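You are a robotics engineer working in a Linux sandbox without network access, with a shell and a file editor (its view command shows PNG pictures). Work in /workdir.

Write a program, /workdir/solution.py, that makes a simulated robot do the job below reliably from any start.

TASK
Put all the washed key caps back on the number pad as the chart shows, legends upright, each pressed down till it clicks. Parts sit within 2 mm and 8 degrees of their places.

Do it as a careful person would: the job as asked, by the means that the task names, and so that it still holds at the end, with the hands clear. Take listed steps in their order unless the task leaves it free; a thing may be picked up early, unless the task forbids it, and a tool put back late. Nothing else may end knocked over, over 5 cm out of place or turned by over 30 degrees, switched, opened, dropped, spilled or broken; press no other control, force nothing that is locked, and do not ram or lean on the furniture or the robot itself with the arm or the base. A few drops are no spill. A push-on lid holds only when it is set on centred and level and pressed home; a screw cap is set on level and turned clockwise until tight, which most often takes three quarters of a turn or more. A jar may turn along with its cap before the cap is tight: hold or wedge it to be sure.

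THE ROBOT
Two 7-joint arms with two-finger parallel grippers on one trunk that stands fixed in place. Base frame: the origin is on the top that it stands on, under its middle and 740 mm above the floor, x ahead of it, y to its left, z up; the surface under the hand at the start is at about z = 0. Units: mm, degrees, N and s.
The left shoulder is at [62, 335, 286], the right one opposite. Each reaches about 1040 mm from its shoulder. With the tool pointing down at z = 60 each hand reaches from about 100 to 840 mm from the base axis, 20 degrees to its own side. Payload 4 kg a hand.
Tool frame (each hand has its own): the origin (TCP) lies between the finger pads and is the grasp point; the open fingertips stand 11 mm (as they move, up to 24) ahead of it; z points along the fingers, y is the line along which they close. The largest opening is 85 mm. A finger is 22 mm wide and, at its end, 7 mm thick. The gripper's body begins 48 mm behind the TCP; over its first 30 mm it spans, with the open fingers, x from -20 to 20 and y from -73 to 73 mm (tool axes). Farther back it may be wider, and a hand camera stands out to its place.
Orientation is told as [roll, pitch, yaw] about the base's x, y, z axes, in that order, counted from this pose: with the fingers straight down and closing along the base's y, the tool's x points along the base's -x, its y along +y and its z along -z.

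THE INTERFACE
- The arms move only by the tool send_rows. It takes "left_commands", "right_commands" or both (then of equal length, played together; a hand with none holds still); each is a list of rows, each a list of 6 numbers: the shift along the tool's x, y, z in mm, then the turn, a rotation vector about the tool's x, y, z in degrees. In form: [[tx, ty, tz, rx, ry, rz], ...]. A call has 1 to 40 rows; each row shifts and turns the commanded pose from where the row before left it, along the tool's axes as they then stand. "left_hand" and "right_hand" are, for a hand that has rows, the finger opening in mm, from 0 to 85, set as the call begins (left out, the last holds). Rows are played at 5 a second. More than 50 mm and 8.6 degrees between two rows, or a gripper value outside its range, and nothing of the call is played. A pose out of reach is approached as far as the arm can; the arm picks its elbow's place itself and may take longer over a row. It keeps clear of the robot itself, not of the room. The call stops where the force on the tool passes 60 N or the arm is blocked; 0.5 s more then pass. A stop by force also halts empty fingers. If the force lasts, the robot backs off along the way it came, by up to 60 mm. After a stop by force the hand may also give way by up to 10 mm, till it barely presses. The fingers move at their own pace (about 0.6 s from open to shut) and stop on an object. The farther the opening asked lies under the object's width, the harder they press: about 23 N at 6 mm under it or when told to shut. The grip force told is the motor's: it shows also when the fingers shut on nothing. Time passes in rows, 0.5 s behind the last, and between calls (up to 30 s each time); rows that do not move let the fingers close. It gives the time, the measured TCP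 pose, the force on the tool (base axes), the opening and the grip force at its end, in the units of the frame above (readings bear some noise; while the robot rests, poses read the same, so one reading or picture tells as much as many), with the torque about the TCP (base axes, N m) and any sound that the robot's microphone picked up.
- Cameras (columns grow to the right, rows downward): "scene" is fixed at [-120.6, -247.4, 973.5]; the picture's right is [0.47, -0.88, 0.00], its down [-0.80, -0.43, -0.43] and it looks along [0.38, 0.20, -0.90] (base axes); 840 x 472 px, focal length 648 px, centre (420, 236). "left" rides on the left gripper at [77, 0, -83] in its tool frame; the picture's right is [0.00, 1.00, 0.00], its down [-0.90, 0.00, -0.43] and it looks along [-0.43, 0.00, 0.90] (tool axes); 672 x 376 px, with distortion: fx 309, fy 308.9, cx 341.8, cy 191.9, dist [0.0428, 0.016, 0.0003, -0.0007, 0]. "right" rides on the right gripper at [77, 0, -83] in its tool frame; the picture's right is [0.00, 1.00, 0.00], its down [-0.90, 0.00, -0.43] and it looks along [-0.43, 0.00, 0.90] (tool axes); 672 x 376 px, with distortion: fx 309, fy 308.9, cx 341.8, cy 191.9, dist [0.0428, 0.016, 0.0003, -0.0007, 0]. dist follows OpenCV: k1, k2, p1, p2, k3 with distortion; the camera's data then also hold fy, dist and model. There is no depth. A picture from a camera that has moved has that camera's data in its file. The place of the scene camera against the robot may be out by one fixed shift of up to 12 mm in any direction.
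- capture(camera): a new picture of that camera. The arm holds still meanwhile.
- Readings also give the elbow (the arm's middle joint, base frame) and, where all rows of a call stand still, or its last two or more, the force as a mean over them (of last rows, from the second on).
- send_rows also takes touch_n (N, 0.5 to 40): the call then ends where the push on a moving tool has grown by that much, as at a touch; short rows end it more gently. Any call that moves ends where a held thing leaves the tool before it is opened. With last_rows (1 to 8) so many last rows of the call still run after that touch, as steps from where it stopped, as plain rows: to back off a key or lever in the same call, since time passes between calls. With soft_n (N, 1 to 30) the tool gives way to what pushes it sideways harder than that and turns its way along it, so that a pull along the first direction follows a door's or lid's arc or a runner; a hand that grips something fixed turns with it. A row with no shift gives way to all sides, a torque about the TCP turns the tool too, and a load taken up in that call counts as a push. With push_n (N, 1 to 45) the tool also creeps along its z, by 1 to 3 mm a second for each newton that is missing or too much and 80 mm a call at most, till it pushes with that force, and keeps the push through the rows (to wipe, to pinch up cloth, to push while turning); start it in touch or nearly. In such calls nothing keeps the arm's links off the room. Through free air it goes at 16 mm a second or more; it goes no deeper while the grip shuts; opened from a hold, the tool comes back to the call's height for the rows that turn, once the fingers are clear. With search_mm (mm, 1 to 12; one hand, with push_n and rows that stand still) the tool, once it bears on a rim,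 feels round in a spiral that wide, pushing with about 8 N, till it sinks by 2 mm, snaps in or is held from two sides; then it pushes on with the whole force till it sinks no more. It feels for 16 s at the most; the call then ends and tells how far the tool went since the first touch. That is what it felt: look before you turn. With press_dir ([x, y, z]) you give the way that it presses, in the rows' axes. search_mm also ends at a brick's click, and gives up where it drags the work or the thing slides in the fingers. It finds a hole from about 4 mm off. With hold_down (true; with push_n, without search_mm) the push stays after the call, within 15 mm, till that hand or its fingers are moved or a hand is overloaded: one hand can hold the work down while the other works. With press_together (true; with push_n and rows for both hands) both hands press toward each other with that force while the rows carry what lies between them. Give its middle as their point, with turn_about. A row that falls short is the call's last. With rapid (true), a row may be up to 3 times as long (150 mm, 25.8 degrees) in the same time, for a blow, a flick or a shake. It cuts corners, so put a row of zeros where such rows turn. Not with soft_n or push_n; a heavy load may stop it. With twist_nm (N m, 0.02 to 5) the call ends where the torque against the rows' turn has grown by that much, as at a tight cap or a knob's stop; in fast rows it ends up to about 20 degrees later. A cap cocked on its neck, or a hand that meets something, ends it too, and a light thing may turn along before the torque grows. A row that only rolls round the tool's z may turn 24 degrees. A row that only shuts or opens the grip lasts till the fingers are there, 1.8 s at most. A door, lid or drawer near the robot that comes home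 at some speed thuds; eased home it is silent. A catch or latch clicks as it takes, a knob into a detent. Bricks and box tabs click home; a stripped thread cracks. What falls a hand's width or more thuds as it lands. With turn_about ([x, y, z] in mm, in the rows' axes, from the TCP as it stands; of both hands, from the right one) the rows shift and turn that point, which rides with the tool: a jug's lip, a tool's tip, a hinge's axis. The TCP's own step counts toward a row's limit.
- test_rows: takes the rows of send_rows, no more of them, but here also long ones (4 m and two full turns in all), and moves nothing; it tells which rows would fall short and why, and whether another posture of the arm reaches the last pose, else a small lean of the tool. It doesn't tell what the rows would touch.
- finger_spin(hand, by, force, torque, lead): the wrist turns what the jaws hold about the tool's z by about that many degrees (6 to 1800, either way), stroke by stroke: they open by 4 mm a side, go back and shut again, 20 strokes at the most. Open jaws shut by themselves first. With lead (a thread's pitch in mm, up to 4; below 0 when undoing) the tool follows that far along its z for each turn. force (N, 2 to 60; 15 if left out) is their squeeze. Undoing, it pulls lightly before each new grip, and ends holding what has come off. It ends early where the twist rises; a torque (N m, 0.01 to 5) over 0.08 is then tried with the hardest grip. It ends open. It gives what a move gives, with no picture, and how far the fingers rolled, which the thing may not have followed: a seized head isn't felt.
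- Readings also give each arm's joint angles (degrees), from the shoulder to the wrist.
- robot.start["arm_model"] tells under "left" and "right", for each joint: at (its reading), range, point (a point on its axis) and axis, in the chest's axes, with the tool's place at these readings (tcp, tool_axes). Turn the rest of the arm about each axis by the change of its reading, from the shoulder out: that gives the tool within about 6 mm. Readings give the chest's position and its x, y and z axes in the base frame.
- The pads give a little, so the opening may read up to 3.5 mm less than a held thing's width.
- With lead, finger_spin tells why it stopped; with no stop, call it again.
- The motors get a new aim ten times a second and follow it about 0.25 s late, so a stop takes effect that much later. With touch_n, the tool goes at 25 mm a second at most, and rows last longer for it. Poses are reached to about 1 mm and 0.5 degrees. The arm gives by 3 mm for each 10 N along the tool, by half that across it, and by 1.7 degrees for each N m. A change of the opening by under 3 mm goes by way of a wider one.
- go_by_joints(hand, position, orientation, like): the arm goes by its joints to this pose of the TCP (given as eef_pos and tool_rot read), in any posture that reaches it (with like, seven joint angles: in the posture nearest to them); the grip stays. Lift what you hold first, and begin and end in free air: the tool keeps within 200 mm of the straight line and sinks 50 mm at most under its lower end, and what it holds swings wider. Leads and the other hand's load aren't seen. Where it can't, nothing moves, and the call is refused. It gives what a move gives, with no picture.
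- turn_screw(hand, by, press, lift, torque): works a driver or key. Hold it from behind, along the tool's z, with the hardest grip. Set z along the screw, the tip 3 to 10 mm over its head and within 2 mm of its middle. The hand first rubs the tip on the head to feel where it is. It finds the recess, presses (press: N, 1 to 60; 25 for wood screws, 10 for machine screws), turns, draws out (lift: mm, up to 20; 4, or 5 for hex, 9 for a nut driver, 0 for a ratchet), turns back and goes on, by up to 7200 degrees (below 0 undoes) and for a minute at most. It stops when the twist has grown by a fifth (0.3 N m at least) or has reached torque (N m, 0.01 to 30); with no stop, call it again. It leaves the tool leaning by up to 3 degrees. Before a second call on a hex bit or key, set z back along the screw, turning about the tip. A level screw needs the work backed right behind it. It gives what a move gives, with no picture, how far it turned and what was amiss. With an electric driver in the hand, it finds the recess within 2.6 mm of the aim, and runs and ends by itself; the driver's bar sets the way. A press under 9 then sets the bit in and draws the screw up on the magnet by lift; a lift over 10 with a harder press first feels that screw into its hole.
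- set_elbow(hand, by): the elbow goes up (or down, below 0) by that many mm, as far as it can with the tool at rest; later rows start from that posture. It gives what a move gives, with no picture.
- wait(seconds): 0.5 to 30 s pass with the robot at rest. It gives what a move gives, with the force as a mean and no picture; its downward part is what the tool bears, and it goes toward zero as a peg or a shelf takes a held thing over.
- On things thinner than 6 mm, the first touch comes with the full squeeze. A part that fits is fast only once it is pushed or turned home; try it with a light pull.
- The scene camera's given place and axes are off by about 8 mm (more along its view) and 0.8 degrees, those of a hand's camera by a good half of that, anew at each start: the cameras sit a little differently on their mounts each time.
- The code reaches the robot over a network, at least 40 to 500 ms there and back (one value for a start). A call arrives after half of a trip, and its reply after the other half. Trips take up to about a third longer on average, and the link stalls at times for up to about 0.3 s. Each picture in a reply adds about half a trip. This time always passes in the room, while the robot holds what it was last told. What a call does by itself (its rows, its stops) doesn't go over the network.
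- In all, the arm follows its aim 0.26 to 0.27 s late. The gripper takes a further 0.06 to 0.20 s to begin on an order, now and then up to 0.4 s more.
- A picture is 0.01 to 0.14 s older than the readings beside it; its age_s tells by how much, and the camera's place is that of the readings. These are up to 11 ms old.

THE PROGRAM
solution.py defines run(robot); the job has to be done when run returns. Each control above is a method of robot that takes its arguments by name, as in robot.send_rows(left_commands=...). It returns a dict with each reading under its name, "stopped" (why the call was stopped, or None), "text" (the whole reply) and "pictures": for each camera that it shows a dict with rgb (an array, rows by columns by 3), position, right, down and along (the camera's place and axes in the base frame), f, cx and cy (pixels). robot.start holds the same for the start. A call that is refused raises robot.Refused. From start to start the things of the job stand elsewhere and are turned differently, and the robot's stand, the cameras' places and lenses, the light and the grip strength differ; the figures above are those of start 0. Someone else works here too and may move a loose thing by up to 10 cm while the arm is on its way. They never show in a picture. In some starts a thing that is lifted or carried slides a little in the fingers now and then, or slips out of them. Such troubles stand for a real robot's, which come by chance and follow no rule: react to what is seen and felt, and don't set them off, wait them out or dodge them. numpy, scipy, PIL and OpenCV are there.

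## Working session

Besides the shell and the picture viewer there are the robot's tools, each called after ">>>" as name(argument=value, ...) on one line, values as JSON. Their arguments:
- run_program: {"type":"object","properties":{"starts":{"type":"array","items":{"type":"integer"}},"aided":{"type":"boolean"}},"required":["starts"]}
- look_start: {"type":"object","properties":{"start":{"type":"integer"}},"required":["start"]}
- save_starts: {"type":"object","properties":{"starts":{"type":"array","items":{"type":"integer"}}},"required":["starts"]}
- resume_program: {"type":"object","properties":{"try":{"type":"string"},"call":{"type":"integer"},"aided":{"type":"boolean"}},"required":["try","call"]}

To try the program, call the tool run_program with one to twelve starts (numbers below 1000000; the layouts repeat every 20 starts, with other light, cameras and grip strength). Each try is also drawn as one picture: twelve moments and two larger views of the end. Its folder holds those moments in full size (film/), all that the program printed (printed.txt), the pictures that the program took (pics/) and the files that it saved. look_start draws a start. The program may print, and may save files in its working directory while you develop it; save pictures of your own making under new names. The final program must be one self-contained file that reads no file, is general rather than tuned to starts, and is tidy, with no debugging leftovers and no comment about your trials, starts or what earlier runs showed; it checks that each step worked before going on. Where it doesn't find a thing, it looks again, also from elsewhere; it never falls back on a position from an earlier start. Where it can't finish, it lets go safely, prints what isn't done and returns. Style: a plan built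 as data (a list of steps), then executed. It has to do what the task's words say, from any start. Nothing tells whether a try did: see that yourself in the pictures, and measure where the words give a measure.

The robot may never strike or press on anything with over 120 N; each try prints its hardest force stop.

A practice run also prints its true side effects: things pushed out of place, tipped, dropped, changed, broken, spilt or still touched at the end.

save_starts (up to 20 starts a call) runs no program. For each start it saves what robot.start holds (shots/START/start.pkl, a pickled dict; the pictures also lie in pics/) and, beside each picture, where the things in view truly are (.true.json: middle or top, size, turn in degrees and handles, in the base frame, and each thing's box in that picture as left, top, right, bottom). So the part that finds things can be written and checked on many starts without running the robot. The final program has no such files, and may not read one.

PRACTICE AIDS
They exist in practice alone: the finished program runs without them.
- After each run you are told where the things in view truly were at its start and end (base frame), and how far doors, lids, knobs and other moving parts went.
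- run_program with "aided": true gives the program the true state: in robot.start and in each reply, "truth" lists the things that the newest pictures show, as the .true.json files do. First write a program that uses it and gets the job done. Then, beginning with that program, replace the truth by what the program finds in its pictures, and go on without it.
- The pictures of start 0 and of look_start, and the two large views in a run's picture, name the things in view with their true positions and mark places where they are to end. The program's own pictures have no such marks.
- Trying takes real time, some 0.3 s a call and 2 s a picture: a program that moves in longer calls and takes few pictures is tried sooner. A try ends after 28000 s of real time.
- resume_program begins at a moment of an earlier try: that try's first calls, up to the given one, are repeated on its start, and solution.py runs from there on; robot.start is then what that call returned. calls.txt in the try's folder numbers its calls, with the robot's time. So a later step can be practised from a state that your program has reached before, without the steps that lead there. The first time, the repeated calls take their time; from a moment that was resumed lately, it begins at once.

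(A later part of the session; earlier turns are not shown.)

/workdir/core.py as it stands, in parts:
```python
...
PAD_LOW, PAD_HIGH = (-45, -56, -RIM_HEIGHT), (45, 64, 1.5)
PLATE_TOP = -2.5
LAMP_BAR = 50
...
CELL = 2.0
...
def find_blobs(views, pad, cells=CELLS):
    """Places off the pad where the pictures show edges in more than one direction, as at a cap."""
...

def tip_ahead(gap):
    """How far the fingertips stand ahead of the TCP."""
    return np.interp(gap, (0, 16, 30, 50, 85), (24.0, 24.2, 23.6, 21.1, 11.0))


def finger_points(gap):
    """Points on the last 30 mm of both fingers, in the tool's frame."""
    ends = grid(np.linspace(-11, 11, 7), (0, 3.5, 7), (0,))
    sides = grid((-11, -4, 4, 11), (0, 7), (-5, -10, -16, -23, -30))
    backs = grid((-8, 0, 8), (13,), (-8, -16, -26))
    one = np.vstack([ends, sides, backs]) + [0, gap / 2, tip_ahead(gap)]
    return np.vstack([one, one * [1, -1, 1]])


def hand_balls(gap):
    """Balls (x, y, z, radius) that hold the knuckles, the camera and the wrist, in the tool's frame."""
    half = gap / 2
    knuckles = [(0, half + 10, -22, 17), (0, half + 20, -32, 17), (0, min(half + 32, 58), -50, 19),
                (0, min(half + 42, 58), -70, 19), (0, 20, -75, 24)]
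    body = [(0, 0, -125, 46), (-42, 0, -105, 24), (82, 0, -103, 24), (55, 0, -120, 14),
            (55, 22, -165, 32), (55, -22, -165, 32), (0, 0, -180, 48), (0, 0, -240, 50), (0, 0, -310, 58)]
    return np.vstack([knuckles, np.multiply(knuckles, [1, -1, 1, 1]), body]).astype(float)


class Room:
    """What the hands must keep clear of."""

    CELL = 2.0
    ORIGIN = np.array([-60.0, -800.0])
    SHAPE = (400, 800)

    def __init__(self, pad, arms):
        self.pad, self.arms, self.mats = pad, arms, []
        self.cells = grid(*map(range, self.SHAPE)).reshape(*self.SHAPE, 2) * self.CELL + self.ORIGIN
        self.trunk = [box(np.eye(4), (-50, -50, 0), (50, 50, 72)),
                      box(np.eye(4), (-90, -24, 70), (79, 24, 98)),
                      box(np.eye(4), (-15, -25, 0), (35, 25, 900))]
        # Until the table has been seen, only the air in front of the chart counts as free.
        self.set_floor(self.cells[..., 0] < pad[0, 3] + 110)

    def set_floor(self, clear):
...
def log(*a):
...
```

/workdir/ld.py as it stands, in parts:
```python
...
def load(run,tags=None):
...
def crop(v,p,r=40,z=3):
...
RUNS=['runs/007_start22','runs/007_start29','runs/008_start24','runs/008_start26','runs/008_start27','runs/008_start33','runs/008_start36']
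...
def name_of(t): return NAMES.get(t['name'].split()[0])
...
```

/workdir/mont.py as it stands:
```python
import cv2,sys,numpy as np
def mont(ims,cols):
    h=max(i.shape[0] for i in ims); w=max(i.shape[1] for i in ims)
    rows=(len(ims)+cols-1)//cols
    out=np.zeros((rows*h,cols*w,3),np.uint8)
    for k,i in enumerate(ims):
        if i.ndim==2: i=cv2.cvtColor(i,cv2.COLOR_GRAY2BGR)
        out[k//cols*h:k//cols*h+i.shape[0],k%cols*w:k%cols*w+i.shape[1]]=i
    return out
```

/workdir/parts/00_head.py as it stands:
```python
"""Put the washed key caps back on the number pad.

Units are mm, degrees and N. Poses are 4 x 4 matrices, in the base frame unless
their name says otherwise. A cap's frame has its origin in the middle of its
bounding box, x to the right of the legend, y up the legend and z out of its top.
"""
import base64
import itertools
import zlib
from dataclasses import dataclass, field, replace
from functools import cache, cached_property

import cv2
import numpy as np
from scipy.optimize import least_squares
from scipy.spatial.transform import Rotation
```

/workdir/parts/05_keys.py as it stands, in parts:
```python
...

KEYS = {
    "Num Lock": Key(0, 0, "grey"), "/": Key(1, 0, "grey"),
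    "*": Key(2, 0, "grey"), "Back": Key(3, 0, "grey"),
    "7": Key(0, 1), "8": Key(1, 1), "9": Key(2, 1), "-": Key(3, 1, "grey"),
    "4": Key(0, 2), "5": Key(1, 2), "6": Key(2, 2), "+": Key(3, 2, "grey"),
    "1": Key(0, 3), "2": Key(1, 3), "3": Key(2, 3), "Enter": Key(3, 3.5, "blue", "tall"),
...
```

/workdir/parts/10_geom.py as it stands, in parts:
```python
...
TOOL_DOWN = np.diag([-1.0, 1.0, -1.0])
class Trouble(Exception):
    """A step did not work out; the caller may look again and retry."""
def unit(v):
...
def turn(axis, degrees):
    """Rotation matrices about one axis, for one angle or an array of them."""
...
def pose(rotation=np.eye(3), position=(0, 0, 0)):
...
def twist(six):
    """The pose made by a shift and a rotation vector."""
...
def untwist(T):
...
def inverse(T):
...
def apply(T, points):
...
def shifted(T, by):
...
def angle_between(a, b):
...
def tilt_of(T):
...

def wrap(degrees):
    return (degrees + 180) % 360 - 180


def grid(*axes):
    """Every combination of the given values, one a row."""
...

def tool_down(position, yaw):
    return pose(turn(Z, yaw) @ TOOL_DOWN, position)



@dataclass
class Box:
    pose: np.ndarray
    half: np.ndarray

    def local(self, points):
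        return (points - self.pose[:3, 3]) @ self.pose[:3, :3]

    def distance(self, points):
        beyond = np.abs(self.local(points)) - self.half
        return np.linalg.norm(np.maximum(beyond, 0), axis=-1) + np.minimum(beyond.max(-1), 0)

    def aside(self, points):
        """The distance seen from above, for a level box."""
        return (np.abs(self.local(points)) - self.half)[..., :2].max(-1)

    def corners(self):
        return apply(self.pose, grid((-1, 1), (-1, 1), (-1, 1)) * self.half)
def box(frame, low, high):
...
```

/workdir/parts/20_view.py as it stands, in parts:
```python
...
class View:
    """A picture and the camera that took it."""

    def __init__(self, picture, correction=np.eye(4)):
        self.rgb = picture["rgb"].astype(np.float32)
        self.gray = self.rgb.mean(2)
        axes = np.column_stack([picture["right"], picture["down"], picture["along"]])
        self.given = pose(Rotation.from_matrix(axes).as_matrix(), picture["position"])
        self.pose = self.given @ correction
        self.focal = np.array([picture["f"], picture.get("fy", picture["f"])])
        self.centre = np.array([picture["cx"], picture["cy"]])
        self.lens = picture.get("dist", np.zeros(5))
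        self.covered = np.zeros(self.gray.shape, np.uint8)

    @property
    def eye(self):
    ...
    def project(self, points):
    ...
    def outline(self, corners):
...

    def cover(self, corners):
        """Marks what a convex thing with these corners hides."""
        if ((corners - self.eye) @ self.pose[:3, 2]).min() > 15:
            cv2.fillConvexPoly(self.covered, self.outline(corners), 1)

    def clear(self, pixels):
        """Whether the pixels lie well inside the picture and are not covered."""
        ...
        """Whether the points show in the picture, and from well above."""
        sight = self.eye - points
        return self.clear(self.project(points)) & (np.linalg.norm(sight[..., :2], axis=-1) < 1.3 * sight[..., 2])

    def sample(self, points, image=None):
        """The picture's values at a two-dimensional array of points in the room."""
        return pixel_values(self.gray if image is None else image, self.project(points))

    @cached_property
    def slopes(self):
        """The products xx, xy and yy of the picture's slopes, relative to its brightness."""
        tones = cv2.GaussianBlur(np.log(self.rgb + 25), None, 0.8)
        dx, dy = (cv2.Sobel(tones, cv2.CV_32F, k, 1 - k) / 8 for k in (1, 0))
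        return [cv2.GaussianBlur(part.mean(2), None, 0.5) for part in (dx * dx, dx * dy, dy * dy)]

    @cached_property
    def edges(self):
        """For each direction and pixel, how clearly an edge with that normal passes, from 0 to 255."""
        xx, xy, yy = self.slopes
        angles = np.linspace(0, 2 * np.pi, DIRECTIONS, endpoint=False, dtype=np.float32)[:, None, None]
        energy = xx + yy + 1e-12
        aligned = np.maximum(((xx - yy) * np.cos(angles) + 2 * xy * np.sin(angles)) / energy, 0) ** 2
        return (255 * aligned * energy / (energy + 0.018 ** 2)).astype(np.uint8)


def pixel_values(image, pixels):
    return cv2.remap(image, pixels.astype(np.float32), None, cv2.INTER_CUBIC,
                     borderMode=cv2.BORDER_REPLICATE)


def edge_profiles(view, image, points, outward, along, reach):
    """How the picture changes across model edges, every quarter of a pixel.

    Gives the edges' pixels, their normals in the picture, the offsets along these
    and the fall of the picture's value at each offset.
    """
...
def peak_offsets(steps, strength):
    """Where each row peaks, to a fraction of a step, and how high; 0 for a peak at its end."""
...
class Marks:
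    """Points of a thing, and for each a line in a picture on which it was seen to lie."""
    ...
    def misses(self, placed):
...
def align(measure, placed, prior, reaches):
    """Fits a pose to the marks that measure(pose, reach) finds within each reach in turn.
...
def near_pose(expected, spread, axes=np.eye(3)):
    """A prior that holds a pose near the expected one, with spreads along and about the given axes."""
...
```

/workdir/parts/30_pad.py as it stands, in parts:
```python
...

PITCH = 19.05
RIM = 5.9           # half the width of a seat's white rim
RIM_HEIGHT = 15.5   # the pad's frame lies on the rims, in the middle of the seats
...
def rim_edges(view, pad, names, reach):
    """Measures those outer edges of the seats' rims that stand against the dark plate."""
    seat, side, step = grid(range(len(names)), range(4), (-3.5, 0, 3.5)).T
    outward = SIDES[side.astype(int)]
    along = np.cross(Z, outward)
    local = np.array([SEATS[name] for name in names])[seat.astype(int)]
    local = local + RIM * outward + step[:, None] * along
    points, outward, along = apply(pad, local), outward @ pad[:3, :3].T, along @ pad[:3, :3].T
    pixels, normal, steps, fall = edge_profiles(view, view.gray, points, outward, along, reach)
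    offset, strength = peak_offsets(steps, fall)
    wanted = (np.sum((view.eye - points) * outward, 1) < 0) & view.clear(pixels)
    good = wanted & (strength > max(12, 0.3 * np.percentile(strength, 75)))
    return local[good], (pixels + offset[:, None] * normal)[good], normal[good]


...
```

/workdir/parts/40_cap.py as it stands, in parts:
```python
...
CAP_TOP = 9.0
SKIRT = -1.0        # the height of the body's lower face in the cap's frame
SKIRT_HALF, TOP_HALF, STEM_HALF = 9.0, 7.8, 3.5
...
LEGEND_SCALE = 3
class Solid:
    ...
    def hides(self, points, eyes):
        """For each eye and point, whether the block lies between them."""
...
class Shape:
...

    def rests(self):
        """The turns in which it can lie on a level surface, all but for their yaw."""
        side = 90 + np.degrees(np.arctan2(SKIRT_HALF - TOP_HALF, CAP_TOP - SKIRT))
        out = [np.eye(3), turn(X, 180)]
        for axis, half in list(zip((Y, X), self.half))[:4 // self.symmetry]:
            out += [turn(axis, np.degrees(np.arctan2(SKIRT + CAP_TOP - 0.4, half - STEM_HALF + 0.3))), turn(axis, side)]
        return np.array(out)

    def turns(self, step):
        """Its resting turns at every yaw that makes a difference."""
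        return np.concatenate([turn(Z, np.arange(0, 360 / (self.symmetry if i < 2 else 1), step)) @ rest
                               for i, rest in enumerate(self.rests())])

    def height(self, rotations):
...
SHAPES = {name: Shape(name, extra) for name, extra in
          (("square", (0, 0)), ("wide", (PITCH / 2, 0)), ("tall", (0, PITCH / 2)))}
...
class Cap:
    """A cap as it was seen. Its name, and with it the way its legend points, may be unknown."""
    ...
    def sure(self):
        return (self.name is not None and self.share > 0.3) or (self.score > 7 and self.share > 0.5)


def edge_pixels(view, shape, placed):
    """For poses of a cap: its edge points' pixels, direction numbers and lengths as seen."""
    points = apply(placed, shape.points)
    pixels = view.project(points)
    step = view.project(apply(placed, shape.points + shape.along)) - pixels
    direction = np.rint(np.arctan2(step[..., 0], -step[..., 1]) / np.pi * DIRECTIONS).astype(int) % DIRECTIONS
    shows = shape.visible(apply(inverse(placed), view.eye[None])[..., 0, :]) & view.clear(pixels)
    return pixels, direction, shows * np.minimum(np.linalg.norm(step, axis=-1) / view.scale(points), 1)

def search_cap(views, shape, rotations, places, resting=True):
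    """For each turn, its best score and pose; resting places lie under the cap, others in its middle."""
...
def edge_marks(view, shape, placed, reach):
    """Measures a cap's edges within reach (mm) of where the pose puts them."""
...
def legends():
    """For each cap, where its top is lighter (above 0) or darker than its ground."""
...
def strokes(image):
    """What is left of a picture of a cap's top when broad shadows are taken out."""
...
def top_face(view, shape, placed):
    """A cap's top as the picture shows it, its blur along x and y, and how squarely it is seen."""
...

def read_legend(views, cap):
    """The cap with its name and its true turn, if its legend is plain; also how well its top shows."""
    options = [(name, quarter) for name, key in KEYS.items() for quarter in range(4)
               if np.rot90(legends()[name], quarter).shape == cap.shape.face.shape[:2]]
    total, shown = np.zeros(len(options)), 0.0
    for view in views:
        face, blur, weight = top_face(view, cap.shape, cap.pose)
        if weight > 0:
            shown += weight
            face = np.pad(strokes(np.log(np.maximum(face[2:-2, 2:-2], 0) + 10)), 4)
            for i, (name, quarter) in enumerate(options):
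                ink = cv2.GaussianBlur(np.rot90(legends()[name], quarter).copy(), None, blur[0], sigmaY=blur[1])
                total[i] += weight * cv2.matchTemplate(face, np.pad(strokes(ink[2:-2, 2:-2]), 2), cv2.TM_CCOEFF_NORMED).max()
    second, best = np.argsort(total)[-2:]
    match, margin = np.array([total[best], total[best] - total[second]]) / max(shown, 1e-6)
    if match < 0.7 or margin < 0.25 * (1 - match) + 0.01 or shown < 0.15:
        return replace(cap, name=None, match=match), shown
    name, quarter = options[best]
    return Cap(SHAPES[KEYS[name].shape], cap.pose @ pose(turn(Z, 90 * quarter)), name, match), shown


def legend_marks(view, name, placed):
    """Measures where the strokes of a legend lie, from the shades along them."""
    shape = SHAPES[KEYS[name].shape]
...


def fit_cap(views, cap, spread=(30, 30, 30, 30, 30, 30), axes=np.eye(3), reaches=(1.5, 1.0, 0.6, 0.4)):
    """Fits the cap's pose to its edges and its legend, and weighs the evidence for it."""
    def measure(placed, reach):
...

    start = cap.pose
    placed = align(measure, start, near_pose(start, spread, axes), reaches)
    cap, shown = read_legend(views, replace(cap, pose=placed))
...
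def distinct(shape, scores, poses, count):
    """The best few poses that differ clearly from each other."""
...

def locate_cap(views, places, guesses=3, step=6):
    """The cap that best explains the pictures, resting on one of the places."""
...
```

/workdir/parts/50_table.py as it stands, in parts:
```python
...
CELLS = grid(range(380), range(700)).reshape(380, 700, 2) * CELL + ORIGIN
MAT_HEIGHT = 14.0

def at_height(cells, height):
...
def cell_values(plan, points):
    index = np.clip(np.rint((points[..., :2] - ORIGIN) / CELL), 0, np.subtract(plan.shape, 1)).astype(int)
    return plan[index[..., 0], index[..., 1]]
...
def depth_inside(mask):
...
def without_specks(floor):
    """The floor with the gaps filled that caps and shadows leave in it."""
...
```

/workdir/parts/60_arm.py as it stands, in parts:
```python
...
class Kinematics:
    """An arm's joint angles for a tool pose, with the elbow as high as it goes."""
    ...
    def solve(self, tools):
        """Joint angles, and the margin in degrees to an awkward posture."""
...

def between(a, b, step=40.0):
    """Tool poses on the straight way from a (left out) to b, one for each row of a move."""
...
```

```bash
cd /workdir && cat t8.py; cat > t10.py <<'E'
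from ld import *
import time
seen=set()
for run in sorted(glob.glob('runs/00[78]_*')):
    try: D=load(run,['truth','pad'])
    except Exception as e: print(run,e); continue
    if len(D)<2: print(run,'short',len(D)); continue
    pad=D[0][2]; print(run,untwist(pad).round(1))
    for n,t in D[1][2].items():
        if 'key cap' not in n and n not in seen: seen.add(n); print(t)
for run in RUNS[:4]:
    D=load(run,['pad','cap']); pad=D[0][2]; out=[]
    for _,vs,t in D[1:]:
        if len(vs)<2 or not name_of(t): continue
        c=np.array(t['centre']); cells=grid(np.arange(-70,71,CELL),np.arange(-70,71,CELL)).reshape(71,71,2)+c[:2]
        b=find_blobs(vs[:2],box(pad,PAD_LOW,PAD_HIGH),cells); d=np.linalg.norm(b[:,:2]-c[:2],axis=1)
        out.append(f"{name_of(t)}/{t['tilt']}:{np.sort(d)[:3].round().astype(int)}")
    print(run,*out)
E
python3 t10.py; grep -h "^\[.*cal " runs/00[789]*/log.txt | cut -c1-200
```

```text
from ld import *
import re
ims=[]
for run in ('runs/009_start7','runs/009_start0'):
    exp=[np.array(l.split('[')[-1].strip(' ]\n').split(),float) for l in open(run+'/log.txt') if 'expected held' in l]
    names=[l.split('cap ')[1].split(' [')[0] for l in open(run+'/log.txt') if re.match(r'\[\d+\] \w+ key cap ',l)]
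    for (tag,views,*ex),e,n in zip(load(run,['held']),exp,names):
        held=twist(e); held[1,3]=0
        for v in views:
            v.covered[:]=0; o=[]
            for sp in ((1.5,.3,.5,1,1,1),(3,.3,3,3,10,1),(30,)*6):
                c=fit_cap([v],Cap(SHAPES['square'],v.tool@held,n),sp,v.tool[:3,:3])
                h=inverse(v.tool)@c.pose
                d=untwist(pose(h[:3,:3]@held[:3,:3].T,h[:3,3]-held[:3,3])); o.append(str(d.round(1)))
                if sp[0]==3: ims.append(draw(v,c.shape,c.pose,36,3))
            print(n,c.name,f'{c.match:.2f}',*o)
cv2.imwrite('v/a.png',mont(ims,7))
runs/007_start22 [299.5 -10.3  15.   -0.   -0.  -90.1]
{'name': 'key drying rack', 'centre': [296.0, 150.0, 7.0], 'size': [148.0, 140.0, 13.0], 'yaw': -90.0, 'tilt': 0, 'foot_top_z': [0.0, 13.0]}
runs/007_start29 [300.3  -9.4  15.8   0.    0.  -89.6]
runs/008_start24 [ 299.2 -109.9   15.9   -0.    -0.   -90.2]
runs/008_start26 [300.5  -9.2  15.4  -0.   -0.  -90. ]
runs/008_start27 [300.2  -9.1  15.1   0.    0.  -89.5]
runs/008_start28 short 0
runs/008_start30 short 0
runs/008_start33 [299.3 -10.2  15.6   0.    0.  -90. ]
runs/008_start36 [300.6 -10.1  15.2   0.    0.  -89.7]
runs/008_start39 short 0
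runs/007_start22 8/0:[ 4 61 70] 2/0:[ 4 68 75] Back/0:[ 4 35] -/180:[ 6 29 70] 4/0:[ 3 27 60] 0/0:[10 17 68] Num Lock/0:[ 2 47 52] 6/0:[ 2 48 49] Del/0:[ 2 47 49] */0:[4] 9/0:[ 3 48 48] Enter/0:[12 19 55] 1/0:[ 3 46 68] 7/52:[ 6 48] //0:[ 8 53 61] 3/0:[ 3 22 69] +/0:[23] 5/0:[ 3 63]
runs/007_start29 -/0:[ 6 32 41] Back/0:[ 3 42 45] 0/0:[14 15 57] Num Lock/0:[ 2 54] 4/5:[ 3 51] 3/0:[ 4 58 74] Del/0:[ 6 48 54] 2/0:[ 3 70 74] 6/0:[ 2 52 56] 8/0:[ 2 65] 9/0:[ 2 33 60] 5/97:[6] //0:[ 4 62] 1/0:[ 4 27] Enter/0:[30] */97:[ 7 85] 7/0:[ 0 81]
runs/008_start24 Del/0:[ 4 40 57] 0/0:[14 16 28] Num Lock/0:[ 2 22 34] Back/0:[4] 8/0:[ 6 18 34] 6/5:[ 6 78] 5/0:[ 3 67 73] -/0:[ 6 23 80] 7/0:[ 4 39 45] 2/0:[ 6 36 44] 1/97:[ 3 44 60] 4/0:[ 4 22 36] Enter/0:[24 24 55] */0:[4] +/0:[24 27] 9/0:[4] 3/0:[ 4 60] //0:[ 7 70 72]
runs/008_start26 Back/0:[ 8 47 47] 8/0:[ 4 40 44] 6/0:[ 2 51 62] 4/0:[ 0 70] 2/0:[ 3 52 99] -/0:[ 6 86] Num Lock/0:[ 4 37 56] 1/0:[ 2 40 57] 9/0:[ 2 61 70] 0/0:[13 16 74] Enter/5:[15 18] 7/0:[ 3 26 81] 5/0:[ 4 64 66] */0:[ 3 43 72] //0:[ 7 39 63] 3/0:[ 4 52 62] +/0:[ 2 50 62]
[12] cal left [300.51  -9.46  16.46   0.     0.   -89.62] [-2.23  2.72  1.57  0.08  0.43 -0.51] [108, 108, 120, 120, 120, 135, 120]
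[46] cal right [299.54 -10.29  15.01  -0.    -0.   -90.05] [ 1.58  1.55  3.9  -0.45 -0.42 -0.22] [111, 108, 120, 120, 120, 123, 120]
[13] cal left [299.93 -10.26  15.73   0.     0.   -89.93] [ 3.69 -0.02 10.2  -0.04 -0.28 -0.06] [108, 108, 120, 120, 123, 123, 108]
[47] cal right [300.3   -9.39  15.78   0.     0.   -89.64] [ 1.32  1.78 -2.06 -0.41  0.5  -0.05] [123, 108, 120, 108, 120, 123, 120]
[0] cal left [ 300.3  -109.9    16.7    -0.     -0.    -90.04] [-2.47 -2.73  9.88  0.19 -0.1   0.34] [108, 108, 108, 108, 120, 123, 108, 120]
[38] cal right [ 299.25 -109.93   15.86   -0.     -0.    -90.17] [ 5.65 -2.8   2.63  0.32 -0.02  0.53] [120, 108, 108, 108, 120, 116, 120, 120]
[0] cal left [299.78  -9.73  16.12   0.     0.   -89.81] [-1.36 -0.77 -0.21  0.05  0.35 -0.44] [108, 103, 120, 108, 120, 120, 108, 91]
[45] cal right [300.55  -9.17  15.44  -0.    -0.   -90.  ] [-0.41  0.37  7.39 -0.02  0.07  0.5 ] [111, 103, 120, 120, 108, 108, 84, 120]
[0] cal left [299.75 -10.24  16.28   0.     0.   -89.96] [-2.14 -4.04  0.21 -0.31  0.3  -0.05] [120, 108, 120, 108, 120, 132, 120, 120]
[41] cal right [300.2   -9.13  15.13   0.     0.   -89.5 ] [-1.85 -0.87  8.5  -0.4   0.2  -0.53] [111, 108, 120, 120, 108, 108, 96, 108]
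[7] cal left [ 244.61 -160.82   15.62   -0.     -0.    -90.27] [-0.03 -0.78  1.3  -0.26  0.17  0.17] [120]
[20] cal left [299.81 -60.14  16.07   0.     0.   -89.78] [ 2.4  -0.79  2.79 -0.14  0.12 -0.21] [120, 108, 108, 123, 135, 120, 120]
[0] cal left [300.56  -9.24  15.89   0.     0.   -89.07] [-3.02 -3.55  9.37  0.17  0.85 -1.08] [123, 120, 120, 120, 108, 123, 120, 120]
[41] cal right [299.32 -10.24  15.58   0.     0.   -89.98] [ 2.97  0.86 -0.5  -0.05  0.18 -0.5 ] [120, 108, 108, 108, 120, 123, 108, 120]
[0] cal left [299.7   -9.65  15.91   0.     0.   -89.84] [-3.92 -0.99 10.44  0.26  0.31 -0.01] [120, 108, 108, 108, 120, 132, 108, 108]
[39] cal right [300.58 -10.11  15.24   0.     0.   -89.72] [-1.95 -0.19  1.18  0.06  0.19 -0.36] [111, 108, 120, 120, 108, 108, 108, 108]
[7] cal left [ 299.62 -164.39   15.38   -0.     -0.    -90.17] [ 0.01  0.77 -1.38  0.22 -0.06 -0.06] [108]
[44] cal right [ 299.39 -110.35   15.21   -0.     -0.    -90.  ] [ 4.3  -1.76 -7.9   0.44  0.08 -0.07] [123, 108, 120, 120, 120, 135, 120, 120]
[45] cal right [299.7   -8.93  15.33  -0.    -0.   -90.18] [-3.65  0.35 -7.07 -0.04 -0.29 -0.02] [111, 108, 108, 108, 120, 135, 120, 120]
```

```bash
cd /workdir && for s in 28 30 39; do echo == $s; cut -c1-200 runs/008_start$s/log.txt | tail -n 32; done; cat > t11.py <<'E'
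from ld import *
ims=[]
for run in ('runs/007_start22','runs/008_start26'):
    D=load(run,['cal','pad']); pad=D[2][2]; vs=D[1][1]
    for v in (vs[1],vs[3],vs[5]):
        im,o=crop(v,pad[:3,3],150,2)
        for lo,hi,c in ((PAD_LOW,(*PAD_HIGH[:2],PLATE_TOP),(0,0,255)),((PAD_LOW[0],LAMP_BAR,-5),PAD_HIGH,(0,255,0))):
            P=(v.project(box(pad,lo,hi).corners())-o+.5)*2-.5
            for i in range(8):
                for k in (1,2,4):
                    if not i&k: cv2.line(im,tuple(np.int32(P[i])),tuple(np.int32(P[i+k])),c,1)
        ims.append(im)
cv2.imwrite('v/a.png',mont(ims,3))
E
python3 t11.py
```

```text
== 28
[0] skip left 20 0 0 100 (array([-23.82]), array([40.52]))
[0] skip left 20 22 0 75 (array([-21.11]), array([45.67]))
[0] skip left 110 0 0 60 (array([-23.46]), array([42.18]))
[0] skip left 110 25 0 80 (array([-85.51]), array([13.02]))
[0] skip left 200 0 0 60 (array([-34.91]), array([43.38]))
[0] skip left 200 -20 0 75 (array([-19.16]), array([46.01]))
[5] skip left 265 0 0 60 (array([-42.96]), array([15.48]))
[7] cal left [ 244.61 -160.82   15.62   -0.     -0.    -90.27] [-0.03 -0.78  1.3  -0.26  0.17  0.17] [120]
[15] skip right 20 22 0 75 (array([64.05]), array([-2.03]))
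[17] Traceback (most recent call last):
  File "solution.py", line 693, in run
    job=Job(robot); job.find_pad(); job.draw_back(); job.calibrate(); job.survey()
                                                     ~~~~~~~~~~~~~^^
  File "solution.py", line 657, in calibrate
    self.travel(arm, tool)
    ~~~~~~~~~~~^^^^^^^^^^^
  File "solution.py", line 621, in travel
    raise Trouble(f"the {arm.side} arm stopped on its way")
<run_path>.Trouble: the right arm stopped on its way

== 30
[0] skip left 110 25 0 80 (array([-58.26]), array([26.49]))
[20] cal left [299.81 -60.14  16.07   0.     0.   -89.78] [ 2.4  -0.79  2.79 -0.14  0.12 -0.21] [120, 108, 108, 123, 135, 120, 120]
[31] Traceback (most recent call last):
  File "solution.py", line 693, in run
    job=Job(robot); job.find_pad(); job.draw_back(); job.calibrate(); job.survey()
                                                     ~~~~~~~~~~~~~^^
  File "solution.py", line 657, in calibrate
    self.travel(arm, tool)
    ~~~~~~~~~~~^^^^^^^^^^^
  File "solution.py", line 621, in travel
    raise Trouble(f"the {arm.side} arm stopped on its way")
<run_path>.Trouble: the right arm stopped on its way

== 39
[0] skip left 20 0 0 100 (array([-52.62]), array([43.04]))
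[0] skip left 20 22 0 75 (array([-45.9]), array([47.09]))
[0] skip left 110 0 0 60 (array([-35.17]), array([44.91]))
[0] skip left 110 25 0 80 (array([-55.72]), array([6.89]))
[0] skip left 200 0 0 60 (array([-40.97]), array([45.97]))
[0] skip left 200 -20 0 75 (array([-45.96]), array([47.38]))
[6] skip left 265 0 0 60 (array([-49.45]), array([18.63]))
[7] cal left [ 299.62 -164.39   15.38   -0.     -0.    -90.17] [ 0.01  0.77 -1.38  0.22 -0.06 -0.06] [108]
[20] Traceback (most recent call last):
  File "solution.py", line 693, in run
    job=Job(robot); job.find_pad(); job.draw_back(); job.calibrate(); job.survey()
                                                     ~~~~~~~~~~~~~^^
  File "solution.py", line 657, in calibrate
    self.travel(arm, tool)
    ~~~~~~~~~~~^^^^^^^^^^^
  File "solution.py", line 621, in travel
    raise Trouble(f"the {arm.side} arm stopped on its way")
<run_path>.Trouble: the right arm stopped on its way
```

View /workdir/v/a.png

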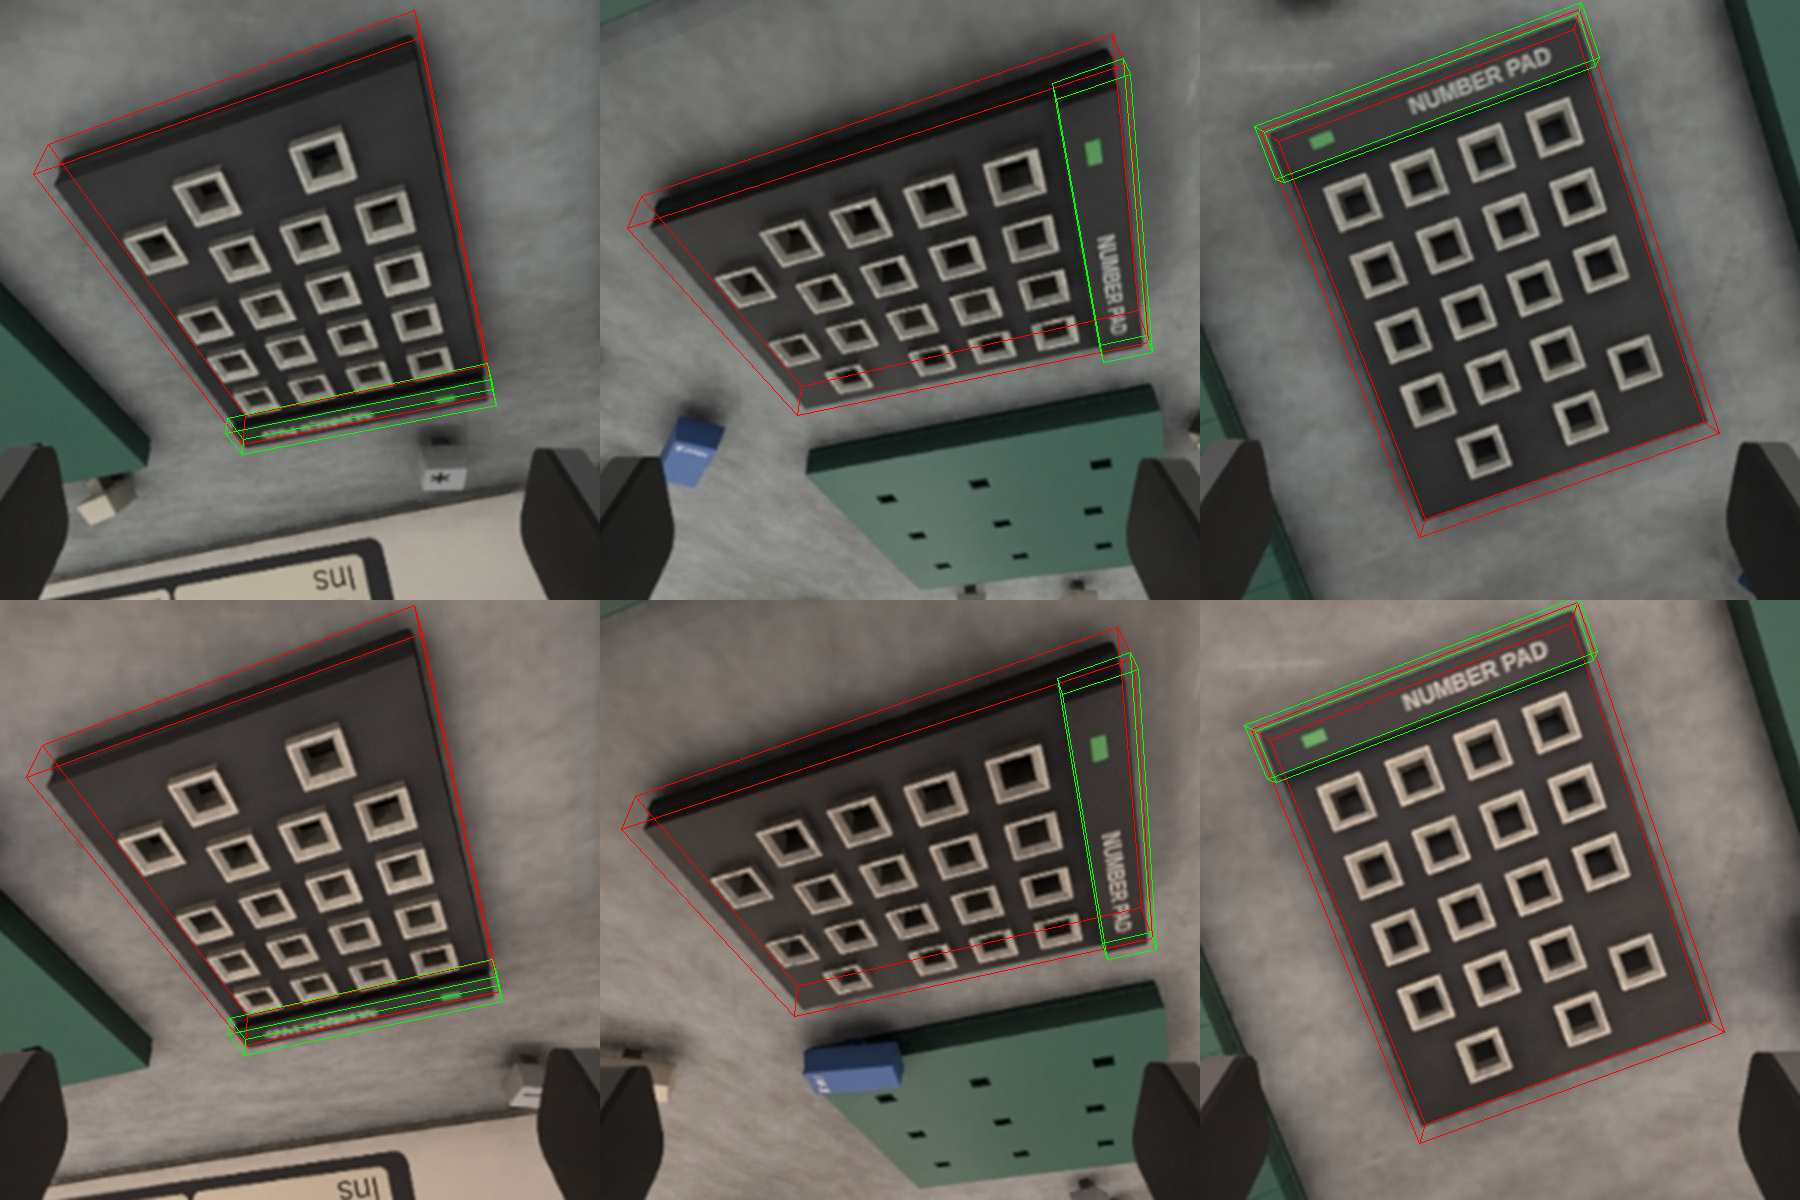

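```bash
cd /workdir && df -h . | tail -1; ls runs/009_start0/pics | head -8; du -sh runs/009_start0/pics; cp -r parts parts_old && git init -q 2>/dev/null; printf 'runs/\nshots/\nv/\n*.pkl\n__pycache__\nstart*/\n' > .gitignore
python3 - <<'E'
import re
def sub(f,a,b,n=1):
    s=open(f).read(); assert a in s,(f,a); open(f,'w').write(s.replace(a,b) if n==0 else s.replace(a,b,n))
sub('parts/00_head.py','import base64\nimport itertools\nimport zlib\n','import base64\nimport copy\nimport itertools\nimport zlib\nfrom collections import deque\n')
sub('parts/05_keys.py','KEYS = {','PITCH = 19.05\nKEYS = {')
sub('parts/10_geom.py','''def tool_down(position, yaw):
    return pose(turn(Z, yaw) @ TOOL_DOWN, position)


''','''def tool_down(position, yaw):
    return pose(turn(Z, yaw) @ TOOL_DOWN, position)


def lean_of(tools):
    return 180 - tilt_of(tools)


def turned_towards(T, direction, goal, pivot, most=180):
    """The pose turned about the pivot, so that the direction comes nearer to the goal by so many degrees."""
    spin = turn(unit(np.cross(direction, goal)), min(angle_between(direction, goal), most))
    return pose(spin, pivot - spin @ pivot) @ T

''')
s=open('parts/10_geom.py').read().rstrip('\n')+'''


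@dataclass
class Post:
    """An upright cylinder that stands on the table."""
    centre: np.ndarray
    radius: float
    top: float

    def distance(self, points):
        return np.maximum(np.linalg.norm(points[..., :2] - self.centre, axis=-1) - self.radius, points[..., 2] - self.top)

    def corners(self):
        ring = turn(Z, np.arange(0, 360, 30)) @ (self.radius * X) + [*self.centre, 0]
        return np.vstack([ring, ring + self.top * Z])
'''
s=s.replace('''def wrap(degrees):
    return (degrees + 180) % 360 - 180
''','''def turn_between(a, b):
    return np.linalg.norm(untwist(inverse(a) @ b)[..., 3:], axis=-1)
''')
open('parts/10_geom.py','w').write(s)

sub('parts/20_view.py','''    def __init__(self, picture, correction=np.eye(4)):
''','''    def __init__(self, picture, correction=np.eye(4), glow=0.0):
''')
sub('parts/20_view.py','''        self.covered = np.zeros(self.gray.shape, np.uint8)
''','''        self.glow = glow        # by how many pixels light things spread over dark ones
        self.covered = np.zeros(self.gray.shape, np.uint8)
''')
sub('parts/20_view.py','''    def cover(self, corners):
        """Marks what a convex thing with these corners hides."""
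        if ((corners - self.eye) @ self.pose[:3, 2]).min() > 15:
            cv2.fillConvexPoly(self.covered, self.outline(corners), 1)
''','''    def behind(self, things):
        """The view with all that is covered which convex things hide; each is given by its corners."""
        view = copy.copy(self)
        view.covered = self.covered.copy()
        for corners in things:
            if ((corners - self.eye) @ self.pose[:3, 2]).min() > 15:
                cv2.fillConvexPoly(view.covered, self.outline(corners), 1)
        return view

    def uncovered(self):
        view = copy.copy(self)
        view.covered = np.zeros_like(self.covered)
        return view
''')
open('parts/20_view.py','a').write('')

# caps
sub('parts/40_cap.py','''    def rests(self):
        """The turns in which it can lie on a level surface, all but for their yaw."""
        side = 90 + np.degrees(np.arctan2(SKIRT_HALF - TOP_HALF, CAP_TOP - SKIRT))
        out = [np.eye(3), turn(X, 180)]
        for axis, half in list(zip((Y, X), self.half))[:4 // self.symmetry]:
            out += [turn(axis, np.degrees(np.arctan2(SKIRT + CAP_TOP - 0.4, half - STEM_HALF + 0.3))), turn(axis, side)]
        return np.array(out)

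    def turns(self, step):
        """Its resting turns at every yaw that makes a difference."""
        return np.concatenate([turn(Z, np.arange(0, 360 / (self.symmetry if i < 2 else 1), step)) @ rest
                               for i, rest in enumerate(self.rests())])
''','''    @cached_property
    def rests(self):
        """The turns in which it can lie on a level surface, all but for their yaw.

        It stands on its stem, lies on its top, and for each side leans on the skirt or lies on that side.
        """
        on_side = 90 + np.degrees(np.arctan2(SKIRT_HALF - TOP_HALF, CAP_TOP - SKIRT))
        out = [np.eye(3), turn(X, 180)]
        for axis, half in zip((Y, X, -Y, -X), np.tile(self.half, 2)):
            on_skirt = np.degrees(np.arctan2(SKIRT + CAP_TOP - 0.4, half - STEM_HALF + 0.3))
            out += [turn(axis, on_skirt), turn(axis, on_side)]
        return np.array(out)

    def resting_turns(self, step=6):
        """Its resting turns at every yaw that makes a difference."""
        return np.concatenate([turn(Z, np.arange(0, 360 / (self.symmetry if i < 2 else 1), step)) @ rest
                               for i, rest in enumerate(self.rests[:2 + 8 // self.symmetry])])

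    def any_turns(self, step=15):
        """All its turns that look different, about so many degrees apart."""
        out = []
        for tilt in range(0, 181, step):
            count = max(round(360 / self.symmetry / step * np.sin(np.radians(tilt))), 1)
            for spin in np.arange(count) * 360 / self.symmetry / count:
                out.append(turn(Z, np.arange(0, 360, step)) @ turn(X, tilt) @ turn(Z, spin))
        return np.concatenate(out)
''')
sub('parts/40_cap.py','''        return (self.name is not None and self.share > 0.3) or (self.score > 7 and self.share > 0.5)
''','''        return (self.name is not None and self.share > 0.3) or (self.score > 7 and self.share > 0.5)

    def corners(self, grown=1.0):
        return apply(self.pose, self.shape.corners * grown)

    def box(self):
        return Box(self.pose, np.array([*self.shape.half, CAP_TOP]))

    def moved(self, by):
        return replace(self, pose=by @ self.pose)
''')
s=open('parts/40_cap.py').read()
a=s.index('def read_legend'); b=s.index('def legend_marks')
s=s[:a]+'''def legend_matches(views, cap, options):
    """How well the cap's top matches each legend and quarter turn; also how well it shows."""
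    total, shown = np.zeros(len(options)), 0.0
    for view in views:
        face, blur, weight = top_face(view, cap.shape, cap.pose)
        if weight > 0:
            shown += weight
            face = np.pad(strokes(np.log(np.maximum(face[2:-2, 2:-2], 0) + 10)), 4)
            for i, (name, quarter) in enumerate(options):
                ink = cv2.GaussianBlur(np.rot90(legends()[name], quarter).copy(), None, blur[0], sigmaY=blur[1])
                ink = np.pad(strokes(ink[2:-2, 2:-2]), 2)
                total[i] += weight * cv2.matchTemplate(face, ink, cv2.TM_CCOEFF_NORMED).max()
    return total / max(shown, 1e-6), shown


def read_legend(views, cap):
    """The cap with its name and its true turn, if its legend is plain; also how well its top shows."""
    options = [(name, quarter) for name in KEYS for quarter in range(4)
               if np.rot90(legends()[name], quarter).shape == cap.shape.face.shape[:2]]
    matches, shown = legend_matches(views, cap, options)
    second, match = np.sort(matches)[-2:]
    if match < 0.7 or match - second < 0.25 * (1 - match) + 0.01 or shown < 0.15:
        return replace(cap, name=None, match=match), shown
    name, quarter = options[matches.argmax()]
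    return Cap(SHAPES[KEYS[name].shape], cap.pose @ pose(turn(Z, 90 * quarter)), name, match), shown


'''+s[b:]
s=s.replace("def fit_cap(views, cap, spread=(30, 30, 30, 30, 30, 30), axes=np.eye(3), reaches=(1.5, 1.0, 0.6, 0.4)):","def fit_cap(views, cap, spread, axes=np.eye(3)):").replace("near_pose(start, spread, axes), reaches)","near_pose(start, spread, axes), (1.5, 1.0, 0.6, 0.4))")
a=s.index('def locate_cap')
s=s[:a]+'''def cap_guesses(views, place, surfaces):
    """Caps that may explain the pictures, resting near the place on surfaces at the given heights."""
    found = []
    for shape, radius in ((SHAPES["square"], 13), (SHAPES["wide"], 20)):
        span = np.arange(-radius, radius + 0.1)
        places = grid(span + place[0], span + place[1], surfaces)
        scores, poses = search_cap(views, shape, shape.resting_turns(), places)
        found += [fit_cap(views, Cap(shape, placed), (3, 3, 2, 3, 3, 10)) for placed in distinct(shape, scores, poses, 3)]
    return found


def leaning_guesses(views, place, shapes):
    """Caps that may explain the pictures, near the place and at any slant."""
    found, span = [], np.arange(-12, 12.1, 1.5)
    for shape in shapes:
        places = grid(span, span, span[3:-3]) + place
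        scores, poses = search_cap(views, shape, shape.any_turns(), places, resting=False)
        found += [fit_cap(views, Cap(shape, placed), (3, 3, 3, 15, 15, 15)) for placed in distinct(shape, scores, poses, 8)]
    return found


def settled(cap, surfaces):
    """The cap exactly at rest on one of the surfaces, if that is about how it was seen."""
    ups = cap.shape.rests[:, 2] @ cap.pose[:3, :3].T
    up = ups[ups[:, 2].argmax()]
    level = replace(cap, pose=turned_towards(cap.pose, up, Z, cap.centre))
    gaps = np.subtract(surfaces, level.corners()[:, 2].min())
    gap = gaps[np.abs(gaps).argmin()]
    return level.moved(pose(position=gap * Z)) if angle_between(up, Z) < 3 and abs(gap) < 1.8 else cap


def find_again(view, cap):
    """The cap where one more picture shows it, if it still lies about as it did."""
    span = np.arange(-6, 6.1, 0.5)
    rotations = turn(Z, np.arange(-12, 13, 3)) @ cap.pose[:3, :3]
    scores, poses = search_cap([view], cap.shape, rotations, grid(span, span, (0,)) + cap.centre, resting=False)
    fits = [fit_cap([view], replace(cap, pose=placed), (3, 3, 0.15, 0.5, 0.5, 5)) for placed in (cap.pose, poses[scores.argmax()])]
    return same_cap(max(fits, key=lambda fit: fit.score), cap)


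def find_in_hand(view, tool, cap):
    """A held cap where its own hand's camera shows it. It may have slid or turned between the fingers."""
    axes = tool[:3, :3]
    firm = fit_cap([view], cap, (1.5, 0.3, 0.7, 1.5, 2, 1), axes)
    places = cap.centre + grid(np.arange(-9, 9.1, 0.75), (0,), np.arange(-4, 6.1)) @ axes.T
    rotations = turn(axes[:, 1], np.arange(-32, 33, 4)) @ cap.pose[:3, :3]
    scores, poses = search_cap([view], cap.shape, rotations, places, resting=False)
    slid = [fit_cap([view], replace(cap, pose=placed), (3, 0.3, 3, 2, 6, 1.5), axes)
            for placed in [cap.pose, *distinct(cap.shape, scores, poses, 2)]]
    return same_cap(max([firm, *slid], key=lambda fit: fit.score + 2 * (fit is firm)), cap)


def same_cap(seen, known):
    """The cap as it is seen now, provided that it is the known one."""
    if seen.name and known.name and (seen.name != known.name or turn_between(seen.pose, known.pose) > 45):
        raise Trouble(f"the cap taken for {known.name} now reads {seen.name}")
    if seen.share < (0.3 if seen.name else 0.45):
        raise Trouble("the cap isn't where it was")
    if seen.name and not known.name:
        quarters = seen.pose @ pose(turn(Z, np.arange(0, 360, 90)))
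        return replace(known, pose=quarters[turn_between(known.pose, quarters).argmin()])
    return replace(known, pose=seen.pose)
'''
open('parts/40_cap.py','w').write(s)
sub('parts/50_table.py','MAT_HEIGHT = 14.0','MAT_HEIGHT = 13.0')
sub('parts/50_table.py','np.subtract(plan.shape, 1)','np.subtract(plan.shape[:2], 1)')
E
git rm -q --cached parts/30_pad.py 2>/dev/null; rm parts/30_pad.py
cat > parts/55_pad.py <<'E'


# ---------------------------------------------------------------- the pad

RIM = 5.9           # half the width of a seat's white rim
RIM_HEIGHT = 15.4   # the pad's frame lies on the rims, in the middle of the seats
SEATED = 1.7        # how high over the rims the middle of a cap lies once it has clicked
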